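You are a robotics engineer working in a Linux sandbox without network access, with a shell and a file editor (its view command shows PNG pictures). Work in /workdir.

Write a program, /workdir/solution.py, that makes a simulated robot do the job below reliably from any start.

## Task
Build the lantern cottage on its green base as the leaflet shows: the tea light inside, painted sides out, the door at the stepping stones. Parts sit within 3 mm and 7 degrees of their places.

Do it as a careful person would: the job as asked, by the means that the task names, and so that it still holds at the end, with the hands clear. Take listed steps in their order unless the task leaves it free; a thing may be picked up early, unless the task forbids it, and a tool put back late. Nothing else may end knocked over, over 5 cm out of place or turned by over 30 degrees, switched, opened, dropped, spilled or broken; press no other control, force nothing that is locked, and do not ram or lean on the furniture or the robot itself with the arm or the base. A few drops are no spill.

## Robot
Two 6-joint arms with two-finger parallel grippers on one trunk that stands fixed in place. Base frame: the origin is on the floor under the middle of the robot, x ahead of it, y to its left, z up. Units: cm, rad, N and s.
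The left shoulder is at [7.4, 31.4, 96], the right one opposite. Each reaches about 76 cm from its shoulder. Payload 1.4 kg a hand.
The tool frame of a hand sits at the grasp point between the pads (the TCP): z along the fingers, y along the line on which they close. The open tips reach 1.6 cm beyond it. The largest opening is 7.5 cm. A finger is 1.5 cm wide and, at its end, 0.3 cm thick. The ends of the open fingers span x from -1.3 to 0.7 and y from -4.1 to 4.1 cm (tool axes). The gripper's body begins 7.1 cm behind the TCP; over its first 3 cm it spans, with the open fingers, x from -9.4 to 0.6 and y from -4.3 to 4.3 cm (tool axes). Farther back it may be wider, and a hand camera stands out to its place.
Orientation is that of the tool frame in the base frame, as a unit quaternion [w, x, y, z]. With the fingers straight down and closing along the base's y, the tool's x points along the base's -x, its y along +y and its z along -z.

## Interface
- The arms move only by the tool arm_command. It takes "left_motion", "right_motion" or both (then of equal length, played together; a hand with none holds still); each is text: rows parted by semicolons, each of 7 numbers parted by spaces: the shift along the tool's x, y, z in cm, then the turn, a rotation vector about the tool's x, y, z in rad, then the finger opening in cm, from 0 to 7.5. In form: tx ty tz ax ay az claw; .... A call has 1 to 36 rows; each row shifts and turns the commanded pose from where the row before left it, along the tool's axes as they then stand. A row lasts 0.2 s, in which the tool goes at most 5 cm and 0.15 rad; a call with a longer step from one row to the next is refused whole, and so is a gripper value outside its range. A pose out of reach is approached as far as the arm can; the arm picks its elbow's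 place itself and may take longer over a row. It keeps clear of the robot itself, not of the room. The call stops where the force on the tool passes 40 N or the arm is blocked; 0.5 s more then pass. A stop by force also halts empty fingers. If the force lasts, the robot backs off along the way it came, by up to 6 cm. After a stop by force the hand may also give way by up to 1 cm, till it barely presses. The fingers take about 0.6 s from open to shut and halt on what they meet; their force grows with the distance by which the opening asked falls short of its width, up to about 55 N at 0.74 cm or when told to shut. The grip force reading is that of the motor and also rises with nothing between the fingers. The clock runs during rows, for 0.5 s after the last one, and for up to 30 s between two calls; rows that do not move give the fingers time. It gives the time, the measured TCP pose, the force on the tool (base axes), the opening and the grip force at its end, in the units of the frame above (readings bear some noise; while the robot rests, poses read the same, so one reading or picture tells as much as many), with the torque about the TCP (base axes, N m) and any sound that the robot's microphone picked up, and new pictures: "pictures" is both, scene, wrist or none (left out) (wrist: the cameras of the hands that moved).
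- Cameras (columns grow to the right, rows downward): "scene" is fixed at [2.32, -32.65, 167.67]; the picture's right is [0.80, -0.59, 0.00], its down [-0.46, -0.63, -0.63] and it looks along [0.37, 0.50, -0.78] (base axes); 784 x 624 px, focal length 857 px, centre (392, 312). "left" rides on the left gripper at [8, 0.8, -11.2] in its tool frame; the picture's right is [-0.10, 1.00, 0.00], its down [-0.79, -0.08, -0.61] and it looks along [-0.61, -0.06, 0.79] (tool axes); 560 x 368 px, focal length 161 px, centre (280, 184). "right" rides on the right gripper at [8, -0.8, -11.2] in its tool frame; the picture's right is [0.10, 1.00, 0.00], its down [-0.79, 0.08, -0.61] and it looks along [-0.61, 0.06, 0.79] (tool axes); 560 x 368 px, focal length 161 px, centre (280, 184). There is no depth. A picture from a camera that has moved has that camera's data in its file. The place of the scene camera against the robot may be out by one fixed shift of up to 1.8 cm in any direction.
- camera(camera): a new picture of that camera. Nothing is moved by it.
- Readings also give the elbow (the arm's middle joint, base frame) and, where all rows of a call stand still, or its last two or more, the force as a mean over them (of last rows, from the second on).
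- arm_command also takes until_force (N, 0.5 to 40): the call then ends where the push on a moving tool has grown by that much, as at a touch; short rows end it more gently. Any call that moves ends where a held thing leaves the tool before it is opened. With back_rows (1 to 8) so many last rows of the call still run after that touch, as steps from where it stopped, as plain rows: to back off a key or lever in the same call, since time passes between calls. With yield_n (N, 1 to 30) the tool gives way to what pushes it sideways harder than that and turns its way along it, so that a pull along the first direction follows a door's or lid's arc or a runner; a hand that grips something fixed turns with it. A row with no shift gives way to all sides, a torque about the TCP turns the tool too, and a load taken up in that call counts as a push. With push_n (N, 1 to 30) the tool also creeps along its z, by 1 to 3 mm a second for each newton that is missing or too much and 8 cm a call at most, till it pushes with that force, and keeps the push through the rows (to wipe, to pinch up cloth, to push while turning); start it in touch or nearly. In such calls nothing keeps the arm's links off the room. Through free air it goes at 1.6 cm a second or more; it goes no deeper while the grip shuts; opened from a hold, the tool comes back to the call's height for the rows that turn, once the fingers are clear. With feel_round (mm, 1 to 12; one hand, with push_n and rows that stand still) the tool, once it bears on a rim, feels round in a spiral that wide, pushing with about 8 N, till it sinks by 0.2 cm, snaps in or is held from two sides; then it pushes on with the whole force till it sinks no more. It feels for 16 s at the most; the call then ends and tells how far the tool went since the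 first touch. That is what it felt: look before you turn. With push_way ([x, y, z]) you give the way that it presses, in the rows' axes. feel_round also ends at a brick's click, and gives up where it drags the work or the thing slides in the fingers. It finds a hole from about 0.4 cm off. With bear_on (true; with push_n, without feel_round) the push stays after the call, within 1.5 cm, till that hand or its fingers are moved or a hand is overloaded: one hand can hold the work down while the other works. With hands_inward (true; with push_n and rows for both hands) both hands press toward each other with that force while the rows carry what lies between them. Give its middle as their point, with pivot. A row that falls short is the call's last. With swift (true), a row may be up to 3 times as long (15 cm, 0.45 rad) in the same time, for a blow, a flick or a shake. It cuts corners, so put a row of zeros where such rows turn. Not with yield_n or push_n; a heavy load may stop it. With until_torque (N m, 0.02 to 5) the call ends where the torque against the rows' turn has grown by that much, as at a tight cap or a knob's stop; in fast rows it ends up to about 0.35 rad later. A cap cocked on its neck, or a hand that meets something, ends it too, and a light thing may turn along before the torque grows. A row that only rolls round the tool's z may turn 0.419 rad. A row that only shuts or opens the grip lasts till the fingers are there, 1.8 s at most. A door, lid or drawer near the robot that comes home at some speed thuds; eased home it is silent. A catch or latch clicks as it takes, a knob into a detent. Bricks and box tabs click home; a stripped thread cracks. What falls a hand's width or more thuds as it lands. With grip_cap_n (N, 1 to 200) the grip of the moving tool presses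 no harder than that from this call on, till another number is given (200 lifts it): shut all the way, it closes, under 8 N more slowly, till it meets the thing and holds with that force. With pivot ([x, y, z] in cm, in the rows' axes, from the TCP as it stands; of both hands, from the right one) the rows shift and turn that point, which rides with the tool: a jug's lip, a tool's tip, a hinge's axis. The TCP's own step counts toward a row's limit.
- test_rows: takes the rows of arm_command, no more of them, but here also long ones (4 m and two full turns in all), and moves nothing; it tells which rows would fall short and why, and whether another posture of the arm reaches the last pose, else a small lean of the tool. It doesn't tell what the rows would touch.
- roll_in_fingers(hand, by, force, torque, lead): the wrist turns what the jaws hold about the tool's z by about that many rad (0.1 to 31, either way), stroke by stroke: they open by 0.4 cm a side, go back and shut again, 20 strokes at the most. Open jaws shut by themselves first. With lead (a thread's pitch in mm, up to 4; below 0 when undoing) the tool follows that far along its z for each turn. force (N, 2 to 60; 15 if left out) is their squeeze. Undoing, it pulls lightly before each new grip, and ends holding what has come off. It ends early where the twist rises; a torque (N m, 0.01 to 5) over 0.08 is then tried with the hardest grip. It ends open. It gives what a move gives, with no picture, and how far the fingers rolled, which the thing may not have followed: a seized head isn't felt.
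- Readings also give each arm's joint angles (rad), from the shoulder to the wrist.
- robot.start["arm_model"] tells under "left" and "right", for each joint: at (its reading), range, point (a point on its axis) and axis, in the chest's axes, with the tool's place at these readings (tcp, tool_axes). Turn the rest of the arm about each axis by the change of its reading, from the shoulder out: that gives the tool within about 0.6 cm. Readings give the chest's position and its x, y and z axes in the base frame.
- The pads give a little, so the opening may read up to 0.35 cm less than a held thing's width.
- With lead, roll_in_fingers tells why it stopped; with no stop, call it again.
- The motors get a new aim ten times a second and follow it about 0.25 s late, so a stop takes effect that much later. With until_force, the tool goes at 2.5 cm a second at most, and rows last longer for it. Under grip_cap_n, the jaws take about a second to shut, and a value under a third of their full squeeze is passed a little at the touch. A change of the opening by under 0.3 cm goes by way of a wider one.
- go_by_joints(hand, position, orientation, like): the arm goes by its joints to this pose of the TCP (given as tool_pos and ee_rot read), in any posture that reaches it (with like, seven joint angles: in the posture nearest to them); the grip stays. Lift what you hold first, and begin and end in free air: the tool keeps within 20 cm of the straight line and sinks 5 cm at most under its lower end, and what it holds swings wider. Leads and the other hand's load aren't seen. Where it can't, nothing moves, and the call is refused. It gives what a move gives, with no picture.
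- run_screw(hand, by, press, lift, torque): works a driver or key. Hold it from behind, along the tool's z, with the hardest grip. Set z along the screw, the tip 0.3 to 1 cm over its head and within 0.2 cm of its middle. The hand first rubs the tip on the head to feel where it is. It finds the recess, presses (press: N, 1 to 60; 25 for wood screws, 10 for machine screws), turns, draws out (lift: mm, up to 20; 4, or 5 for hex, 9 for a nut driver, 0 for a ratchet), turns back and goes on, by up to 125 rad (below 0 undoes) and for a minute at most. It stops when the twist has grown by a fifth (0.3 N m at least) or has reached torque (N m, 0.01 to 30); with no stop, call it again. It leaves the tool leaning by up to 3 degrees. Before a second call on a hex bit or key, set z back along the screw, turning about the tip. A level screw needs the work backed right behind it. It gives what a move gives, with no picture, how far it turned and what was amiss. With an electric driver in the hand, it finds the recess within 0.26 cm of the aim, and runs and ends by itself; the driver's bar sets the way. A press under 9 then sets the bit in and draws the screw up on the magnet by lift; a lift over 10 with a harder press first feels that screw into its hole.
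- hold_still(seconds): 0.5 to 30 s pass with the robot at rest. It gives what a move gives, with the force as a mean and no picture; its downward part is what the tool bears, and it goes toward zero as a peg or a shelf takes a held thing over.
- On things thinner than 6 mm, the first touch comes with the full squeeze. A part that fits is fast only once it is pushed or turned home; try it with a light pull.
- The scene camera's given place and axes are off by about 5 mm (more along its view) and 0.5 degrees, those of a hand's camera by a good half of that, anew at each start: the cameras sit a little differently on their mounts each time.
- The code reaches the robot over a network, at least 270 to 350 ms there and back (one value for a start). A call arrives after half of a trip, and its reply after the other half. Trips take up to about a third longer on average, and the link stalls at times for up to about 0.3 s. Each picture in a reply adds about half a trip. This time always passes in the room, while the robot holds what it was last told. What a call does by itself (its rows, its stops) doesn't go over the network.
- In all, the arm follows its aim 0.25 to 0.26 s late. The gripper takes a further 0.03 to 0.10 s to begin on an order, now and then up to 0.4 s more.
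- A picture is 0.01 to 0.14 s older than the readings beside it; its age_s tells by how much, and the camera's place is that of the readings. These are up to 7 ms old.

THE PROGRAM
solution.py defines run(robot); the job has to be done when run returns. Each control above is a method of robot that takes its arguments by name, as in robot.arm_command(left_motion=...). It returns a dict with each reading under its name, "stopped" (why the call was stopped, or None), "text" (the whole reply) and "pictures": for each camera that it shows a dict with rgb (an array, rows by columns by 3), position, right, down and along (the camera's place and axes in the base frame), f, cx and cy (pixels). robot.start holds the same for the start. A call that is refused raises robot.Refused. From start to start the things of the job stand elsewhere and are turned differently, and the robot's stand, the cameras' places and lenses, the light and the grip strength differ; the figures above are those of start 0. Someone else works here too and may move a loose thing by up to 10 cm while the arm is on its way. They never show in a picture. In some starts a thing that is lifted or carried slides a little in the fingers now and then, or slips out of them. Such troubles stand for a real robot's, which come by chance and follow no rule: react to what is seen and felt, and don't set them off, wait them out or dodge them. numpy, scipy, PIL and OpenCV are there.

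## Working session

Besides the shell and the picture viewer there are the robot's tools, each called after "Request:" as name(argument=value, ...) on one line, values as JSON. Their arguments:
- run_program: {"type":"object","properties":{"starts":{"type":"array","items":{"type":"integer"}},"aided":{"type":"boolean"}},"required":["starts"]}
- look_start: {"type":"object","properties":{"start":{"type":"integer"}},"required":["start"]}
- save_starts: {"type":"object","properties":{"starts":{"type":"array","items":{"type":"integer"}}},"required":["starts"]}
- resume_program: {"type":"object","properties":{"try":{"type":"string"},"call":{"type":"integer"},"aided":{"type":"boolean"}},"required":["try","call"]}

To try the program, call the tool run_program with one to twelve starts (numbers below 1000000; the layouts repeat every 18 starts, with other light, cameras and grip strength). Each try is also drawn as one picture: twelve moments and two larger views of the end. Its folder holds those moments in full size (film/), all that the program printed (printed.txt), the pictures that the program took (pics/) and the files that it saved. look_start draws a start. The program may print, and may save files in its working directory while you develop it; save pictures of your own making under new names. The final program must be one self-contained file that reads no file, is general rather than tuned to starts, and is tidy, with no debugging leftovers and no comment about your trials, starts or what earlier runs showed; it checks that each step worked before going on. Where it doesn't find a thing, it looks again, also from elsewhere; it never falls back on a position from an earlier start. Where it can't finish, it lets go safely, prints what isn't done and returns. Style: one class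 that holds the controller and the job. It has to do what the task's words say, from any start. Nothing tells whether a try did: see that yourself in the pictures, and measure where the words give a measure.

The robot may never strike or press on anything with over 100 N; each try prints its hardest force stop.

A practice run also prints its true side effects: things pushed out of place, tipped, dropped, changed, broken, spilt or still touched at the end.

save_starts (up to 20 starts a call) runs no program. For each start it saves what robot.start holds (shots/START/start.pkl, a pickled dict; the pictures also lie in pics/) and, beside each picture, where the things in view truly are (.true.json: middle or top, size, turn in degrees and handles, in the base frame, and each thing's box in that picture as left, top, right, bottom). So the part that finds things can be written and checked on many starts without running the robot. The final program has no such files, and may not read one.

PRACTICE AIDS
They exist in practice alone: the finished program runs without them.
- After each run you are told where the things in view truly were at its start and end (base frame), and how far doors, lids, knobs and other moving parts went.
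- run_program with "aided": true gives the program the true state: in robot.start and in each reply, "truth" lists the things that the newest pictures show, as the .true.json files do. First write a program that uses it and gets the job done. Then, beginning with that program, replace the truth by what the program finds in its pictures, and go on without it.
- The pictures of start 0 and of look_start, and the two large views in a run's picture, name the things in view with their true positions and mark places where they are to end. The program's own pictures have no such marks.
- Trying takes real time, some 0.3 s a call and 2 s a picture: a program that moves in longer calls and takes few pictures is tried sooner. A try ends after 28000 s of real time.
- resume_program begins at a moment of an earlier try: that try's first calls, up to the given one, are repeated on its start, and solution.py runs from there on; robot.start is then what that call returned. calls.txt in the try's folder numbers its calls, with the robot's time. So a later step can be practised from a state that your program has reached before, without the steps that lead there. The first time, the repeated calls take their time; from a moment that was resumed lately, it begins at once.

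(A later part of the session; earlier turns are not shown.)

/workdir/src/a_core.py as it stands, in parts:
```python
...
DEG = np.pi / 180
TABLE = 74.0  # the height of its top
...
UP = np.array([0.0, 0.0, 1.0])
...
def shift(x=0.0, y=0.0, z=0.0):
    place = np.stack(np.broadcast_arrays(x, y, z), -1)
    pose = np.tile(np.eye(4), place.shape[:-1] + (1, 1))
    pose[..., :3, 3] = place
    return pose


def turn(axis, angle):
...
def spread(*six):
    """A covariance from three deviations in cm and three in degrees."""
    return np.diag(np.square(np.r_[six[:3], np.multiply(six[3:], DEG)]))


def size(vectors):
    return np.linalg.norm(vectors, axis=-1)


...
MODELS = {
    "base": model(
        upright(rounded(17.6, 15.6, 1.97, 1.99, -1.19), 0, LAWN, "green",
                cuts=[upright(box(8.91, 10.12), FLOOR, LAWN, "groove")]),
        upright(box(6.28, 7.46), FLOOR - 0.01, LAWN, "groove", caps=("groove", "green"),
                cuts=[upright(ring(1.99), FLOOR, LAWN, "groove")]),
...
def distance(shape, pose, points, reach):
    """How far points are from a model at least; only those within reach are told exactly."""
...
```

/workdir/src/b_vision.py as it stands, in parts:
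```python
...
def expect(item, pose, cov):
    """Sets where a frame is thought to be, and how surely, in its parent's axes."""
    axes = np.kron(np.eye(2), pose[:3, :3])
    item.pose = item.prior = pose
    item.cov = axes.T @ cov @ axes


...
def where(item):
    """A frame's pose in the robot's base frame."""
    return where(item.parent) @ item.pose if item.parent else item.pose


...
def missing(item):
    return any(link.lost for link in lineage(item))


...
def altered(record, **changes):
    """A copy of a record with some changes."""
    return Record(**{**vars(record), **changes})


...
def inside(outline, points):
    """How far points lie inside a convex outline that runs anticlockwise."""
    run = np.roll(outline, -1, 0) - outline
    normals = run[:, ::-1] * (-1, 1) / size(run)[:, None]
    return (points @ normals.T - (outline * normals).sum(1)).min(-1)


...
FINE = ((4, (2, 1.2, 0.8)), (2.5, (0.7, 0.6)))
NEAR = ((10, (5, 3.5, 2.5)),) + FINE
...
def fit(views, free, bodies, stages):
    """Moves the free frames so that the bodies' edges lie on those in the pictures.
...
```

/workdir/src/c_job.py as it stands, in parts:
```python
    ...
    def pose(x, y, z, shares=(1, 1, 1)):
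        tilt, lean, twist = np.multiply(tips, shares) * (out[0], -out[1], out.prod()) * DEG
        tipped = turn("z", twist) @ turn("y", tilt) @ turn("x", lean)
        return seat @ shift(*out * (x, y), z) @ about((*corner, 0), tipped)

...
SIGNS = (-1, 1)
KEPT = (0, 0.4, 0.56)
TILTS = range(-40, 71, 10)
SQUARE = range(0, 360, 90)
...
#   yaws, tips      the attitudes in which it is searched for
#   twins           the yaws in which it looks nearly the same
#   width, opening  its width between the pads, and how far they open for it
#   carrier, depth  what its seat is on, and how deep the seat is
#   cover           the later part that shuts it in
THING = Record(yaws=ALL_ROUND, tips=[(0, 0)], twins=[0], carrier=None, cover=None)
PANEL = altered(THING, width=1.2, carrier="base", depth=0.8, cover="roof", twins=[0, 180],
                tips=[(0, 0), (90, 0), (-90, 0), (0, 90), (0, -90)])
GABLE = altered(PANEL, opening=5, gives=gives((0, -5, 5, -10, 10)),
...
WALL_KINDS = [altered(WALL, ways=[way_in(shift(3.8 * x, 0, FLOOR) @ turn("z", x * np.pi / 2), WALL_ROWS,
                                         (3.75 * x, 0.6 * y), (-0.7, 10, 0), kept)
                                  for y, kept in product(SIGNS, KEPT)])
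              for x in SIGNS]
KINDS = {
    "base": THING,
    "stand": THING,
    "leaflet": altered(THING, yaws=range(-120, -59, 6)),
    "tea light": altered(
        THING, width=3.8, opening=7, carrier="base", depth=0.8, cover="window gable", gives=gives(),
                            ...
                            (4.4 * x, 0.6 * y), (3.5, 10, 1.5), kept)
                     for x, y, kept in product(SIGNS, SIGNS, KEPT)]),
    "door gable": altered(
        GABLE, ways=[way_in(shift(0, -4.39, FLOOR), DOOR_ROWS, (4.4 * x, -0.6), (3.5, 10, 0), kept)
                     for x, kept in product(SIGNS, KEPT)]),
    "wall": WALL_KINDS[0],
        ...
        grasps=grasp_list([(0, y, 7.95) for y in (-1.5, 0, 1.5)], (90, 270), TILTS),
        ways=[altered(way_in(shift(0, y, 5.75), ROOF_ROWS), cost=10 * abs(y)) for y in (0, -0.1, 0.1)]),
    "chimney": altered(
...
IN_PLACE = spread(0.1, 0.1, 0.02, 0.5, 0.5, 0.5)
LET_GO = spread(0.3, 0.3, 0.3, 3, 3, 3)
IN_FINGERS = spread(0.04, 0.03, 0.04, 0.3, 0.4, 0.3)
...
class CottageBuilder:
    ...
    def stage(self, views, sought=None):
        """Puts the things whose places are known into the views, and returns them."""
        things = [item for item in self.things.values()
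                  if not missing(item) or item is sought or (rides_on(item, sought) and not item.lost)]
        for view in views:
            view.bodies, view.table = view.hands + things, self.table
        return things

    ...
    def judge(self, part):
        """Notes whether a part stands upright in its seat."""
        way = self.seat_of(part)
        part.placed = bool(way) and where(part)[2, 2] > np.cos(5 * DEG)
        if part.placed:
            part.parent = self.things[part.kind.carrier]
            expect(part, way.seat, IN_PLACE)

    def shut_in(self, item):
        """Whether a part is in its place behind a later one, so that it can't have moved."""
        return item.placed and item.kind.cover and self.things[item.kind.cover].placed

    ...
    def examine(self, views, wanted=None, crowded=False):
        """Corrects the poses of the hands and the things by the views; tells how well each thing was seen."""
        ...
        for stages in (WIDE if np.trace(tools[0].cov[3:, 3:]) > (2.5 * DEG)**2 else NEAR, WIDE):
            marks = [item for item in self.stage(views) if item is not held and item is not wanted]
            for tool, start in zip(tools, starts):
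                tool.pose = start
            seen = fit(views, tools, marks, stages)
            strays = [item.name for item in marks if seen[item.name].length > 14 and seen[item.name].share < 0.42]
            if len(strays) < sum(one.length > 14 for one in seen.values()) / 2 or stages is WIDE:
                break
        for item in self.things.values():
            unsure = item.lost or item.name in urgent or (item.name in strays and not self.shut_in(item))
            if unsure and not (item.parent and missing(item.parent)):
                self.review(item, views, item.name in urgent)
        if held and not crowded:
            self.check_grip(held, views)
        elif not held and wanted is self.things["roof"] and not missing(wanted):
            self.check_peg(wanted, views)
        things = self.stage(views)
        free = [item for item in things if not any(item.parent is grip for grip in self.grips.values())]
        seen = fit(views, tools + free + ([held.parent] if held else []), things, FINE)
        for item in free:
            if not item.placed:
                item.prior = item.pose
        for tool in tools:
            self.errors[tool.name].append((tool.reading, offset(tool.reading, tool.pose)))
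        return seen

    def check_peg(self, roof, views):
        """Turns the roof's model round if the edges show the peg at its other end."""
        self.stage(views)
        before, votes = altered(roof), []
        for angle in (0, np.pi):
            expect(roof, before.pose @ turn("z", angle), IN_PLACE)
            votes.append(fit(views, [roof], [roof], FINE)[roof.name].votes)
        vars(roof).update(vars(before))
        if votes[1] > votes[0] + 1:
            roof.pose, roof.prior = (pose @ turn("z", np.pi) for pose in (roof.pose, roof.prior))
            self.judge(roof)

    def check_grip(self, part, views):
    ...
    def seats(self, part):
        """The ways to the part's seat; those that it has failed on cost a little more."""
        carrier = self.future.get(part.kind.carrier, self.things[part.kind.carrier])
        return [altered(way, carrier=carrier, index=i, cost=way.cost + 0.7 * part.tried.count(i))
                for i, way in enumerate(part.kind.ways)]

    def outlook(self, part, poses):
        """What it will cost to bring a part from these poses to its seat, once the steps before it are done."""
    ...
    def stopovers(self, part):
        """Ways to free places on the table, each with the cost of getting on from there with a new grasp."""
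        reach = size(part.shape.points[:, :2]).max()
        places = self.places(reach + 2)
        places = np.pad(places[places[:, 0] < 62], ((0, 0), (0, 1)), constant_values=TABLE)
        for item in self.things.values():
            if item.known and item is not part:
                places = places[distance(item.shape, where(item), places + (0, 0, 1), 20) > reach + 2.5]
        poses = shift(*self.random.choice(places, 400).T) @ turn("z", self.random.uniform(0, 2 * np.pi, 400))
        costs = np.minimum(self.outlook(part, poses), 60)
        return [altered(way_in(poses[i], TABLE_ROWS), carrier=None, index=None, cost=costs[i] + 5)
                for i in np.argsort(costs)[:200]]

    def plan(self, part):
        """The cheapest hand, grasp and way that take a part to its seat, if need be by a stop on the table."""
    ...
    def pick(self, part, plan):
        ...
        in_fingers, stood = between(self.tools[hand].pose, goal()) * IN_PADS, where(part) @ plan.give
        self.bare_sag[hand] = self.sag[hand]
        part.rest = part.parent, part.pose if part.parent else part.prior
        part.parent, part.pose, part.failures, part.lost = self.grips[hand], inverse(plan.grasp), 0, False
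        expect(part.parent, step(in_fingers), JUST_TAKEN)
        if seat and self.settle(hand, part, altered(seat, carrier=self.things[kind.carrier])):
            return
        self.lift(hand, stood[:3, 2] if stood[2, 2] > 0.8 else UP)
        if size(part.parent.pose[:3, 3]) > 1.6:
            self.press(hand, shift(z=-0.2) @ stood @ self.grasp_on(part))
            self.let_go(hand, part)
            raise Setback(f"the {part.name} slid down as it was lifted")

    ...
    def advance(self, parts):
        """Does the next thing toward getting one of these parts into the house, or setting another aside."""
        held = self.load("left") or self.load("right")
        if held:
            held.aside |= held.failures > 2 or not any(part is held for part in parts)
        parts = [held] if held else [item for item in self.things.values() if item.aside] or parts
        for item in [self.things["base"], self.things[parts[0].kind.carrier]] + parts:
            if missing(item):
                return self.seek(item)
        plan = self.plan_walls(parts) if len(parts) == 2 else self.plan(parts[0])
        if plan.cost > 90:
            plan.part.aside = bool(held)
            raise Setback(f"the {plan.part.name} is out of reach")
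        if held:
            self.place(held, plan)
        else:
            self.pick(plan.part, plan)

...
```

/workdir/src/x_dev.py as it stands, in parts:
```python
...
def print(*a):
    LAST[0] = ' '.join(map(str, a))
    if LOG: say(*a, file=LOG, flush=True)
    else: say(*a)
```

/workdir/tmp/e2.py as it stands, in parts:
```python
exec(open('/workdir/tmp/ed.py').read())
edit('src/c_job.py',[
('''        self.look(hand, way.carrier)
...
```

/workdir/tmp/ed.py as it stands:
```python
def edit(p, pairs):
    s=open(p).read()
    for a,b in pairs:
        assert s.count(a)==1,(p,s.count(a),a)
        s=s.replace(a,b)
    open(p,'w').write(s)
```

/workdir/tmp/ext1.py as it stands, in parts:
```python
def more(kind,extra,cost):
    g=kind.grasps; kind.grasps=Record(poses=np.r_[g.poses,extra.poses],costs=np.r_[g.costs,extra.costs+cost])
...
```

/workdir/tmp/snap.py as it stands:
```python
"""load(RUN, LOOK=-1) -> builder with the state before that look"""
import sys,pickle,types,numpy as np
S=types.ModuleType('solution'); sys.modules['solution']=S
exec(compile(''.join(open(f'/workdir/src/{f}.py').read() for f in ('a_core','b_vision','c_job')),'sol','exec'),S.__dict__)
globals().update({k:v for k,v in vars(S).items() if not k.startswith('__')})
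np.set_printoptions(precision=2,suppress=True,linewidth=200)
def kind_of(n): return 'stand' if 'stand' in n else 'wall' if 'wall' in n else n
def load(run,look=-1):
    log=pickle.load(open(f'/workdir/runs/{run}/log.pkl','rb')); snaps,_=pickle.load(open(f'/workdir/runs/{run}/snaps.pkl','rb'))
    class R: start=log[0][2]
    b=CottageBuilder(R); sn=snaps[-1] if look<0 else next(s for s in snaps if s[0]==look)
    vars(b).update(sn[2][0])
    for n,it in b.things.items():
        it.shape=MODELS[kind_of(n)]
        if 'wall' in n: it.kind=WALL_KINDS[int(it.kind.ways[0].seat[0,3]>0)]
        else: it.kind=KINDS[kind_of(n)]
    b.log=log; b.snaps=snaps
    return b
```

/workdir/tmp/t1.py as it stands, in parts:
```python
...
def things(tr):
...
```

View /workdir/tmp/m1.jpg

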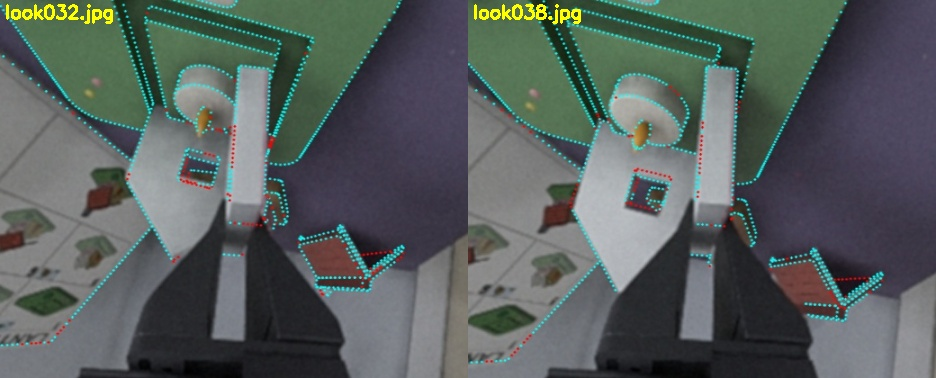

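```bash
cd /workdir && cat > tmp/ln.py <<'E'
import sys,re,glob,copy
exec(open('/workdir/tmp/snap.py').read())
class Fake:
    def camera(s,camera): return s.next
def truth_of(tr,item):
    key=item.name.split()[-1] if 'wall' in item.name else item.name
    c=[t for t in tr or [] if key in t['name'] and 'foot_top_z' in t]
    c=[t for t in c if size(np.array(t['centre'][:2])-where(item)[:2,3])<2]
    return c[0] if c else None
rows=[]
for d in sys.argv[2:]:
  for f in sorted(glob.glob(f'/workdir/runs/{d}*/dev.txt')):
    run=f.split('/')[-2]; b=load(run); b.robot=Fake()
    for n,c,(st,v,wanted,crowded) in b.snaps:
        if not wanted or n<6: continue
        vars(b).update(st)
        for nm,it in b.things.items():
            it.shape=MODELS[kind_of(nm)]; it.kind=WALL_KINDS[int(it.kind.ways[0].seat[0,3]>0)] if 'wall' in nm else KINDS[kind_of(nm)]
        P=[it for it in b.things.values() if it.kind.cover=='roof' and it.placed and not b.shut_in(it) and (wanted.name in('base',it.name))]
        if not P: continue
        hand=v.tool.name; b.reply=next(r for nm,kw,r in b.log[c::-1] if nm=='arm_command'); b.robot.next=b.log[c][2]
        view=b.view(hand); b.examine([view],b.things[wanted.name],crowded); b.stage([view])
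        for p in P:
            t=truth_of(b.log[c][2]['truth'],p)
            if not t or missing(p): continue
            old=altered(p); up=p.pose@turn('x',-np.arctan2(*p.pose[2,1:3])); o=[]
            for lean in (0,-11,11):
                expect(p,up@turn('x',lean*DEG),spread(.1,.1,.05,2,2,.5)); s=fit([view],[p],[p],NEAR)[p.name]
                o.append((s.votes,s.share,np.arctan2(*p.pose[2,1:3])/DEG,s.length))
            vars(p).update(vars(old)); rows.append((run,n,p.name,wanted.name,t['tilt'],p.placed,np.array(o)))
pickle.dump(rows,open(sys.argv[1],'wb'))
E
(OMP_NUM_THREADS=1 python tmp/ln.py tmp/ln1.pkl 018 017_start2 017_start3 > tmp/l1.txt 2>&1 & OMP_NUM_THREADS=1 python tmp/ln.py tmp/ln2.pkl 015 017_start4 > tmp/l2.txt 2>&1; wait); tail -3 tmp/l1.txt tmp/l2.txt 2>/dev/null; cat > tmp/ln2.py <<'E'
import pickle,numpy as np
np.set_printoptions(precision=1,suppress=True,linewidth=200)
R=pickle.load(open('tmp/ln1.pkl','rb'))+pickle.load(open('tmp/ln2.pkl','rb')); print(len(R)); G=[]
for run,n,name,w,tilt,placed,o in R:
    k=1+o[1:,0].argmax(); gain=o[k,0]-o[0,0]; leaning=abs(o[k,2])>6
    if tilt>4 or (gain>-.3 and leaning) or not placed: print(run[2:],n,name[:8],w[:4],'tilt',tilt,placed,'votes',o[:,0],'lean',o[:,2],'len %d'%o[0,3])
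    elif leaning: G.append(gain)
print(len(G),np.percentile(G,[1,10,50,90,99]))
E
python tmp/ln2.py
```

```text
555
8_start36 79 first wa base tilt 0 True votes [0. 0. 0.] lean [ -0. -11.  11.] len 0
8_start36 79 door gab base tilt 0 True votes [0. 0. 0.] lean [ -0. -11.  11.] len 0
8_start36 79 second w base tilt 0 True votes [ 0.  0. -0.] lean [ -0.  -11.   10.5] len 0
8_start47 70 window g base tilt 0 True votes [0. 0. 0.] lean [ -0. -11.  11.] len 0
8_start47 70 first wa base tilt 0 True votes [0. 0. 0.] lean [  0. -11.  11.] len 0
8_start47 70 second w base tilt 0 True votes [0. 0. 0.] lean [ -0. -11.  11.] len 0
8_start48 41 window g base tilt 0 True votes [1.9 2.2 1.6] lean [ 0.5 -6.4  6.2] len 68
8_start48 61 window g base tilt 0 True votes [0. 0. 0.] lean [  0. -11.  11.] len 0
8_start48 61 first wa base tilt 0 True votes [0. 0. 0.] lean [ -0. -11.  11.] len 0
8_start48 61 second w base tilt 0 True votes [ 0.   0.  -0.1] lean [ -0.  -11.   11.1] len 0
8_start49 78 window g base tilt 0 True votes [0. 0. 0.] lean [  0. -11.  11.] len 0
8_start49 78 first wa base tilt 0 True votes [0. 0. 0.] lean [  0. -11.  11.] len 0
8_start49 78 second w base tilt 0 True votes [ 0.   0.  -0.2] lean [ -0. -11.  11.] len 0
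8_start52 27 window g wind tilt 10 True votes [-1.9  2.4 -2.8] lean [-1.1 -9.7 11.3] len 161
8_start52 32 window g base tilt 10 True votes [3.1 2.8 0.8] lean [-5.4 -8.2  9.5] len 82
8_start52 40 window g base tilt 12 True votes [3. 2. 3.] lean [ 6.6 -5.4 11.2] len 80
8_start52 48 window g base tilt 12 True votes [2.8 1.7 3. ] lean [ 6.6 -5.1 11.1] len 65
8_start52 110 window g base tilt 0 True votes [0. 0. 0.] lean [  0. -11.  11.] len 0
8_start52 110 first wa base tilt 0 True votes [0. 0. 0.] lean [ -0. -11.  11.] len 0
8_start52 110 second w base tilt 0 True votes [0. 0. 0.] lean [  0. -11.  11.] len 0
8_start52 116 window g base tilt 0 True votes [0. 0. 0.] lean [  0. -11.  11.] len 0
8_start52 116 first wa base tilt 0 True votes [0. 0. 0.] lean [ -0. -11.  11.] len 0
8_start52 116 second w base tilt 0 True votes [0. 0. 0.] lean [  0. -11.  11.] len 0
8_start52 124 window g base tilt 0 True votes [0. 0. 0.] lean [  0. -11.  11.] len 0
8_start52 124 first wa base tilt 0 True votes [0. 0. 0.] lean [ -0. -11.  11.] len 0
8_start52 124 second w base tilt 0 True votes [0. 0. 0.] lean [  0. -11.  11.] len 0
8_start53 92 door gab base tilt 0 True votes [0. 0. 0.] lean [ -0. -11.  11.] len 0
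8_start53 92 second w base tilt 0 True votes [ 0.  -0.   0.3] lean [  0.1 -10.7   8.3] len 3
8_start55 108 window g base tilt 0 True votes [ 0.3 -0.4 -0. ] lean [  0.  -10.8  11. ] len 4
8_start55 108 second w base tilt 0 True votes [ 0.  0. -0.] lean [  0. -11.  11.] len 0
8_start58 93 second w base tilt 0 True votes [0. 0. 0.] lean [  0. -11.  11.] len 0
8_start60 105 window g base tilt 0 True votes [2.3 1.8 2.1] lean [ 0.3 -8.7  6.3] len 57
8_start60 126 window g base tilt 0 True votes [0. 0. 0.] lean [ -0. -11.  11.] len 0
8_start60 126 first wa base tilt 0 True votes [0. 0. 0.] lean [  0. -11.  11.] len 0
8_start60 126 door gab base tilt 0 True votes [0.  0.  0.2] lean [ -0.  -11.    7.7] len 0
8_start60 126 second w base tilt 0 True votes [0. 0. 0.] lean [ -0. -11.  11.] len 0
7_start26 34 window g wind tilt 0 False votes [ 1.2 -0.7 -1.3] lean [ -0.2 -11.8  10.3] len 89
7_start26 50 window g base tilt 0 True votes [1.  0.7 0.9] lean [ 0.4 -6.9  6.9] len 50
7_start26 76 window g base tilt 0 True votes [0. 0. 0.] lean [ -0. -11.  11.] len 0
7_start26 76 first wa base tilt 0 True votes [ 0.1 -0.1 -0. ] lean [  0.3 -11.    7.9] len 1
7_start26 76 second w base tilt 0 True votes [ 0.1 -0.  -0.2] lean [  0.2 -10.7  10.9] len 0
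7_start36 82 first wa base tilt 0 True votes [0. 0. 0.] lean [  0. -11.  11.] len 0
7_start36 82 door gab base tilt 0 True votes [0. 0. 0.] lean [  0. -11.  11.] len 0
7_start36 82 second w base tilt 0 True votes [0. 0. 0.] lean [ -0. -11.  11.] len 0
7_start37 86 window g base tilt 0 True votes [ 0.2 -0.3 -0.1] lean [ -0.1 -11.1  11.1] len 5
7_start37 86 first wa base tilt 0 True votes [ 0.   0.  -0.1] lean [  0. -11.  11.] len 0
7_start38 39 window g base tilt 0 True votes [2.1 1.6 2. ] lean [ 0.7 -6.5  7.7] len 51
7_start38 59 window g base tilt 0 True votes [0. 0. 0.] lean [  0. -11.  11.] len 0
7_start38 59 first wa base tilt 0 True votes [0. 0. 0.] lean [ -0. -11.  11.] len 0
7_start38 59 second w base tilt 0 True votes [0. 0. 0.] lean [ -0. -11.  11.] len 0
7_start39 69 window g base tilt 0 True votes [1.6 1.4 1.3] lean [ 0.2 -6.3  5.9] len 51
7_start39 101 window g base tilt 0 True votes [ 0.3  0.  -0.2] lean [  0.3 -11.   11. ] len 3
7_start39 101 first wa base tilt 0 True votes [ 0.4 -0.   0.3] lean [-0.1 -9.4  9.4] len 8
5_start11 77 window g base tilt 0 True votes [0. 0. 0.] lean [  0. -11.  11.] len 0
5_start11 77 first wa base tilt 0 True votes [0. 0. 0.] lean [  0. -11.  11.] len 0
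5_start11 77 second w base tilt 0 True votes [0. 0. 0.] lean [ -0.  -11.   11.1] len 0
5_start13 112 window g base tilt 0 True votes [0. 0. 0.] lean [  0. -11.  11.] len 0
5_start13 112 first wa base tilt 0 True votes [ 0.  0. -0.] lean [ -0. -11.  11.] len 0
5_start13 112 second w base tilt 0 True votes [ 0.   0.  -0.1] lean [  0. -11.  11.] len 0
5_start13 120 window g base tilt 0 True votes [ 0.  -0.3  0. ] lean [  0.2 -11.1  11. ] len 0
5_start13 120 second w base tilt 0 True votes [ 0.1  0.1 -0.1] lean [ -0.  -11.3   9.3] len 1
5_start17 65 door gab base tilt 0 True votes [0. 0. 0.] lean [  0. -11.  11.] len 0
5_start26 33 window g wind tilt 0 False votes [ 1.2 -0.5 -1.5] lean [ -0.5 -11.9   9.8] len 76
5_start26 64 window g base tilt 0 True votes [1.5 1.4 1.4] lean [ 0.7 -4.7  6.3] len 70
5_start26 90 window g base tilt 0 True votes [0.7 0.5 0.5] lean [ 0.3 -5.2  6.3] len 75
5_start26 133 window g base tilt 0 True votes [ 0.7  0.8 -0.2] lean [ 0.6 -6.2 11.5] len 54
5_start26 153 window g base tilt 0 True votes [0. 0. 0.] lean [ -0. -11.  11.] len 0
5_start26 153 first wa base tilt 0 True votes [ 0.1 -0.2 -0.1] lean [ -0.  -10.5  10.5] len 4
5_start26 153 second w base tilt 0 True votes [ 0.  -0.  -0.1] lean [ -0.1 -11.2   9.6] len 0
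5_start28 90 first wa base tilt 0 True votes [ 0.   0.  -0.1] lean [  0. -11.  11.] len 0
5_start28 90 door gab base tilt 0 True votes [0. 0. 0.] lean [ -0. -11.  11.] len 0
5_start28 90 second w base tilt 0 True votes [ 0.2 -0.  -0. ] lean [  0.5 -11.1   9.9] len 5
5_start29 45 window g base tilt 0 True votes [1.3 1.  1.1] lean [ 0.1 -7.9  8.1] len 69
5_start29 66 window g base tilt 0 True votes [0. 0. 0.] lean [ -0. -11.  11.] len 0
5_start29 66 first wa base tilt 0 True votes [0. 0. 0.] lean [  0. -11.  11.] len 0
5_start29 66 second w base tilt 0 True votes [0. 0. 0.] lean [  0. -11.  11.] len 0
5_start30 64 window g base tilt 0 True votes [0. 0. 0.] lean [  0. -11.  11.] len 0
5_start30 64 first wa base tilt 0 True votes [0. 0. 0.] lean [  0. -11.  11.] len 0
5_start30 64 second w base tilt 0 True votes [0. 0. 0.] lean [  0.  -11.   10.8] len 0
5_start31 43 second w seco tilt 7 False votes [1.4 1.4 0.2] lean [-6.6 -7.4  5.5] len 75
5_start31 74 window g base tilt 0 True votes [0. 0. 0.] lean [  0. -11.  11.] len 0
5_start31 74 first wa base tilt 0 True votes [ 0.3 -0.  -0.2] lean [ -0.1 -11.1   8.7] len 2
5_start31 74 second w base tilt 0 True votes [ 0.2  0.  -0.2] lean [ 0.4 -9.9  9.7] len 4
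5_start33 87 first wa base tilt 0 True votes [ 0.2 -0.   0.1] lean [  1.2 -10.5   9.7] len 1
5_start33 87 door gab base tilt 0 True votes [0. 0. 0.] lean [  0. -11.  11.] len 0
5_start33 87 second w base tilt 0 True votes [0. 0. 0.] lean [ -0.  -11.    7.5] len 0
5_start34 25 window g wind tilt 12 False votes [-1.3  2.1 -1.8] lean [ -2.3 -11.8  12.8] len 127
5_start34 68 window g base tilt 0 True votes [0. 0. 0.] lean [ -0. -11.  11.] len 0
5_start34 68 first wa base tilt 0 True votes [0. 0. 0.] lean [ -0. -11.  11.] len 0
5_start34 68 door gab base tilt 0 True votes [ 0.   0.  -0.6] lean [  0.  -11.   10.2] len 0
5_start34 68 second w base tilt 0 True votes [0. 0. 0.] lean [ -0. -11.  11.] len 0
5_start35 75 door gab base tilt 0 True votes [0. 0. 0.] lean [  0. -11.  11.] len 0
5_start35 75 second w base tilt 0 True votes [ 0.2 -0.  -0. ] lean [  0.3 -10.9  10.6] len 1
7_start40 88 window g base tilt 0 True votes [0. 0. 0.] lean [ -0. -11.  11.] len 0
7_start40 88 first wa base tilt 0 True votes [ 0.1 -0.1 -0.3] lean [  0.  -11.1   9.9] len 3
7_start40 88 second w base tilt 0 True votes [0. 0. 0.] lean [  0. -11.  11.] len 0
7_start40 112 window g base tilt 0 True votes [0. 0. 0.] lean [  0. -11.  11.] len 0
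7_start40 112 first wa base tilt 0 True votes [ 0.  0. -0.] lean [  0. -11.  11.] len 0
7_start40 112 second w base tilt 0 True votes [0. 0. 0.] lean [  0. -11.  11.] len 0
7_start41 75 first wa base tilt 0 True votes [ 0.1 -0.1 -0.3] lean [  0.1 -10.8   9.9] len 1
7_start41 75 door gab base tilt 0 True votes [0. 0. 0.] lean [  0. -11.  11.] len 0
7_start41 81 first wa base tilt 0 True votes [ 0.4 -0.1  0.1] lean [  0.1 -10.8   9.8] len 4
7_start41 81 door gab base tilt 0 True votes [0. 0. 0.] lean [  0. -11.  11.] len 0
7_start41 81 second w base tilt 0 True votes [ 0.7 -0.2  0.9] lean [  0.1 -10.8  10. ] len 9
7_start42 78 window g base tilt 0 True votes [0. 0. 0.] lean [ -0. -11.  11.] len 0
7_start42 78 first wa base tilt 0 True votes [0. 0. 0.] lean [  0. -11.  11.] len 0
7_start42 78 door gab base tilt 0 True votes [ 0.   0.  -0.1] lean [  0.  -11.    7.5] len 0
7_start42 78 second w base tilt 0 True votes [0. 0. 0.] lean [ -0. -11.  11.] len 0
7_start44 50 window g base tilt 0 True votes [1.  0.8 0.6] lean [ 0.2 -7.1  7. ] len 51
7_start44 70 window g base tilt 0 True votes [0. 0. 0.] lean [ -0. -11.  11.] len 0
7_start44 70 first wa base tilt 0 True votes [ 0.2  0.1 -0.2] lean [ -0.  -11.   11.3] len 2
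7_start44 70 second w base tilt 0 True votes [ 0.   0.  -0.1] lean [  0. -11.  11.] len 0
7_start45 76 window g base tilt 0 True votes [0. 0. 0.] lean [ -0. -11.  11.] len 0
7_start45 76 first wa base tilt 0 True votes [ 0.   0.  -0.1] lean [ -0. -11.  11.] len 0
7_start45 76 second w base tilt 0 True votes [0. 0. 0.] lean [  0.  -11.   10.3] len 0
7_start46 80 first wa base tilt 0 True votes [0. 0. 0.] lean [  0. -11.  11.] len 0
7_start46 80 door gab base tilt 0 True votes [0. 0. 0.] lean [  0. -11.  11.] len 0
7_start46 80 second w base tilt 0 True votes [ 0.  0. -0.] lean [  0. -11.  11.] len 0
272 [-9.2 -5.9 -3.1 -1.  -0.4]
```

```bash
cd /workdir && cat > tmp/q3.py <<'E'
exec(open('/workdir/tmp/snap.py').read())
b=load('018_start52'); part=b.things['roof']; print(b.table.min(0),b.table.max(0))
reach = size(part.shape.points[:, :2]).max()
for m1,m2 in ((2,2.5),(1,1.5),(0,1)):
    places = b.places(reach + m1)
    places = np.pad(places[places[:, 0] < 62], ((0, 0), (0, 1)), constant_values=TABLE)
    for item in b.things.values():
        if item.known and item is not part:
            places = places[distance(item.shape, where(item), places + (0, 0, 1), 20) > reach + m2]
    print(m1,m2,len(places),places[::max(1,len(places)//6),:2].tolist())
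E
python tmp/q3.py
```

```text
[ 26.39 -37.38] [87.91 53.7 ]
2 2.5 7 [[37.0, -27.0], [38.0, -27.0], [39.0, -27.0], [40.0, -27.0], [37.0, -26.0], [38.0, -26.0], [37.0, -25.0]]
1 1.5 65 [[36.0, -28.0], [37.0, -27.0], [39.0, -26.0], [37.0, -23.0], [37.0, 28.0], [37.0, 33.0], [58.0, 43.0]]
0 1 136 [[35.0, -29.0], [44.0, -28.0], [36.0, -25.0], [35.0, 21.0], [35.0, 29.0], [38.0, 36.0], [60.0, 44.0]]
```

```bash
cd /workdir && cp -r src tmp/src_018 && cat > tmp/e3.py <<'E'
exec(open('/workdir/tmp/ed.py').read())
edit('src/c_job.py',[
# gables are let go more nearly upright
('''                     for x, y, kept in product(SIGNS, SIGNS, KEPT)]),''','''                     for x, y, kept in product(SIGNS, SIGNS, KEPT[:2])]),'''),
('''                     for x, kept in product(SIGNS, KEPT)]),''','''                     for x, kept in product(SIGNS, KEPT[:2])]),'''),
('''KEPT = (0, 0.4, 0.56)
''','''KEPT = (0, 0.4, 0.56)  # a gable might not fall back upright from the last of these leans
'''),
# roof offsets
('''cost=10 * abs(y)) for y in (0, -0.1, 0.1)]),''','''cost=2 * abs(y)) for y in (0.04, 0.2, -0.13)]),'''),
# slide at the lift
('''        if size(part.parent.pose[:3, 3]) > 1.6:''','''        if size(part.parent.pose[:3, 3] - in_fingers[:3]) > 0.7:'''),
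# lean check
('''        for item in self.things.values():
            unsure = item.lost''','''        for item in self.things.values():
            if wanted and (item.placed or item is wanted) and item.kind.leans and item.parent and not missing(item):
                self.check_turns(item, views, turn("x", np.array(item.kind.leans) * DEG), LEANING, NEAR)
            unsure = item.lost'''),
('''            self.check_peg(wanted, views)
''','''            self.check_turns(wanted, views, [turn("z", np.pi)], IN_PLACE, FINE)
'''),
('''    def check_peg(self, roof, views):
        """Turns the roof's model round if the edges show the peg at its other end."""
        self.stage(views)
        before, votes = altered(roof), []
        for angle in (0, np.pi):
            expect(roof, before.pose @ turn("z", angle), IN_PLACE)
            votes.append(fit(views, [roof], [roof], FINE)[roof.name].votes)
        vars(roof).update(vars(before))
        if votes[1] > votes[0] + 1:
            roof.pose, roof.prior = (pose @ turn("z", np.pi) for pose in (roof.pose, roof.prior))
            self.judge(roof)
''','''    def check_turns(self, part, views, turns, cov, stages):
        """Turns a part's model if its edges clearly show it so: a panel leaning, or the peg at the roof's far end."""
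        self.stage(views)
        before = altered(part)
        expect(part, before.pose, IN_PLACE)
        best = Record(votes=fit(views, [part], [part], FINE)[part.name].votes + 1, pose=None)
        for change in turns:
            expect(part, before.pose @ change, cov)
            votes = fit(views, [part], [part], stages)[part.name].votes
            if votes > best.votes:
                best = Record(votes=votes, pose=part.pose, prior=before.prior @ change)
        vars(part).update(vars(before))
        if best.pose is not None:
            part.pose, part.prior = best.pose, best.prior
            self.judge(part)
'''),
('''#   twins           the yaws in which it looks nearly the same
''','''#   twins           the yaws in which it looks nearly the same
#   leans           how far it may tip over in a slot
'''),
('''twins=[0], carrier=None, cover=None)''','''twins=[0], leans=[], carrier=None, cover=None)'''),
('''cover="roof", twins=[0, 180],
''','''cover="roof", twins=[0, 180], leans=[-10, 10],
'''),
('''LET_GO = spread(''','''LEANING = spread(0.1, 0.1, 0.05, 2, 2, 0.5)
LET_GO = spread('''),
# stopovers
('''        places = self.places(reach + 2)
        places = np.pad(places[places[:, 0] < 62], ((0, 0), (0, 1)), constant_values=TABLE)
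        for item in self.things.values():
            if item.known and item is not part:
                places = places[distance(item.shape, where(item), places + (0, 0, 1), 20) > reach + 2.5]
        poses = shift(*self.random.choice(places, 400).T) @ turn("z", self.random.uniform(0, 2 * np.pi, 400))
        costs = np.minimum(self.outlook(part, poses), 60)
''','''        places = self.places(reach)
        places = np.pad(places[places[:, 0] < 62], ((0, 0), (0, 1)), constant_values=TABLE)
        gaps = inside(self.table, places[:, :2]) - reach + 0.5
        for item in self.things.values():
            if item.known and item is not part:
                gaps = np.minimum(gaps, distance(item.shape, where(item), places + UP, 20) - reach)
        free = self.random.choice(np.flatnonzero(gaps >= min(0.5, gaps.max())), 500)
        poses = shift(*places[free].T) @ turn("z", self.random.uniform(0, 2 * np.pi, len(free)))
        costs = np.minimum(self.outlook(part, poses), 60) + np.maximum(2.5 - gaps[free], 0)**4
'''),
('''        """The ways to the part's seat; those that it has failed on cost a little more."""
        carrier = self.future.get(part.kind.carrier, self.things[part.kind.carrier])
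        return [altered(way, carrier=carrier, index=i, cost=way.cost + 0.7 * part.tried.count(i))
''','''        """The ways to the part's seat; those that it has failed on cost more, and all do with a grasp that fails."""
        carrier = self.future.get(part.kind.carrier, self.things[part.kind.carrier])
        toll = 40 * (part.failures > 2 and not self.future and part.parent in self.grips.values())
        return [altered(way, carrier=carrier, index=i, cost=way.cost + 0.7 * part.tried.count(i) + toll)
'''),
('''            held.aside |= held.failures > 2 or not any(part is held for part in parts)''','''            held.aside = not any(part is held for part in parts)'''),
('''            plan.part.aside = bool(held)
''','''            plan.part.aside = False
'''),
])
E
python tmp/e3.py; awk 'length>120' src/c_job.py; grep -n "self.future" src/c_job.py
```

```text
233:        self.future = {}  # parts as they will stand later, while a plan looks ahead
297:        for item in {**self.things, **self.future}.values():
685:        carrier = self.future.get(part.kind.carrier, self.things[part.kind.carrier])
686:        toll = 40 * (part.failures > 2 and not self.future and part.parent in self.grips.values())
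694:            self.future[name] = altered(item, parent=self.things["base"], pose=item.kind.ways[0].seat, known=True)
701:        self.future.clear()
```

```bash
cd /workdir; ls; wc -l src/*.py; cat tmp/e3.py | head -150
```

```text
build.sh
dev
pics
runs
shots
solution.py
src
start0
tmp
   329 src/a_core.py
   408 src/b_vision.py
   931 src/c_job.py
    78 src/e2.py
    98 src/e3.py
    13 src/e4.py
     2 src/e5.py
     3 src/e6.py
    18 src/e7.py
    14 src/e8.py
   150 src/x_dev.py
  2044 total
exec(open('/workdir/tmp/ed.py').read())
edit('src/c_job.py',[
# gables are let go more nearly upright
('''                     for x, y, kept in product(SIGNS, SIGNS, KEPT)]),''','''                     for x, y, kept in product(SIGNS, SIGNS, KEPT[:2])]),'''),
('''                     for x, kept in product(SIGNS, KEPT)]),''','''                     for x, kept in product(SIGNS, KEPT[:2])]),'''),
('''KEPT = (0, 0.4, 0.56)
''','''KEPT = (0, 0.4, 0.56)  # a gable might not fall back upright from the last of these leans
'''),
# roof offsets
('''cost=10 * abs(y)) for y in (0, -0.1, 0.1)]),''','''cost=2 * abs(y)) for y in (0.04, 0.2, -0.13)]),'''),
# slide at the lift
('''        if size(part.parent.pose[:3, 3]) > 1.6:''','''        if size(part.parent.pose[:3, 3] - in_fingers[:3]) > 0.7:'''),
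# lean check
('''        for item in self.things.values():
            unsure = item.lost''','''        for item in self.things.values():
            if wanted and (item.placed or item is wanted) and item.kind.leans and item.parent and not missing(item):
                self.check_turns(item, views, turn("x", np.array(item.kind.leans) * DEG), LEANING, NEAR)
            unsure = item.lost'''),
('''            self.check_peg(wanted, views)
''','''            self.check_turns(wanted, views, [turn("z", np.pi)], IN_PLACE, FINE)
'''),
('''    def check_peg(self, roof, views):
        """Turns the roof's model round if the edges show the peg at its other end."""
        self.stage(views)
        before, votes = altered(roof), []
        for angle in (0, np.pi):
            expect(roof, before.pose @ turn("z", angle), IN_PLACE)
            votes.append(fit(views, [roof], [roof], FINE)[roof.name].votes)
        vars(roof).update(vars(before))
        if votes[1] > votes[0] + 1:
            roof.pose, roof.prior = (pose @ turn("z", np.pi) for pose in (roof.pose, roof.prior))
            self.judge(roof)
''','''    def check_turns(self, part, views, turns, cov, stages):
        """Turns a part's model if its edges clearly show it so: a panel leaning, or the peg at the roof's far end."""
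        self.stage(views)
        before = altered(part)
        expect(part, before.pose, IN_PLACE)
        best = Record(votes=fit(views, [part], [part], FINE)[part.name].votes + 1, pose=None)
        for change in turns:
            expect(part, before.pose @ change, cov)
            votes = fit(views, [part], [part], stages)[part.name].votes
            if votes > best.votes:
                best = Record(votes=votes, pose=part.pose, prior=before.prior @ change)
        vars(part).update(vars(before))
        if best.pose is not None:
            part.pose, part.prior = best.pose, best.prior
            self.judge(part)
'''),
('''#   twins           the yaws in which it looks nearly the same
''','''#   twins           the yaws in which it looks nearly the same
#   leans           how far it may tip over in a slot
'''),
('''twins=[0], carrier=None, cover=None)''','''twins=[0], leans=[], carrier=None, cover=None)'''),
('''cover="roof", twins=[0, 180],
''','''cover="roof", twins=[0, 180], leans=[-10, 10],
'''),
('''LET_GO = spread(''','''LEANING = spread(0.1, 0.1, 0.05, 2, 2, 0.5)
LET_GO = spread('''),
# stopovers
('''        places = self.places(reach + 2)
        places = np.pad(places[places[:, 0] < 62], ((0, 0), (0, 1)), constant_values=TABLE)
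        for item in self.things.values():
            if item.known and item is not part:
                places = places[distance(item.shape, where(item), places + (0, 0, 1), 20) > reach + 2.5]
        poses = shift(*self.random.choice(places, 400).T) @ turn("z", self.random.uniform(0, 2 * np.pi, 400))
        costs = np.minimum(self.outlook(part, poses), 60)
''','''        places = self.places(reach)
        places = np.pad(places[places[:, 0] < 62], ((0, 0), (0, 1)), constant_values=TABLE)
        gaps = inside(self.table, places[:, :2]) - reach + 0.5
        for item in self.things.values():
            if item.known and item is not part:
                gaps = np.minimum(gaps, distance(item.shape, where(item), places + UP, 20) - reach)
        free = self.random.choice(np.flatnonzero(gaps >= min(0.5, gaps.max())), 500)
        poses = shift(*places[free].T) @ turn("z", self.random.uniform(0, 2 * np.pi, len(free)))
        costs = np.minimum(self.outlook(part, poses), 60) + np.maximum(2.5 - gaps[free], 0)**4
'''),
('''        """The ways to the part's seat; those that it has failed on cost a little more."""
        carrier = self.future.get(part.kind.carrier, self.things[part.kind.carrier])
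        return [altered(way, carrier=carrier, index=i, cost=way.cost + 0.7 * part.tried.count(i))
''','''        """The ways to the part's seat; those that it has failed on cost more, and all do with a grasp that fails."""
        carrier = self.future.get(part.kind.carrier, self.things[part.kind.carrier])
        toll = 40 * (part.failures > 2 and not self.future and part.parent in self.grips.values())
        return [altered(way, carrier=carrier, index=i, cost=way.cost + 0.7 * part.tried.count(i) + toll)
'''),
('''            held.aside |= held.failures > 2 or not any(part is held for part in parts)''','''            held.aside = not any(part is held for part in parts)'''),
('''            plan.part.aside = bool(held)
''','''            plan.part.aside = False
'''),
])
```

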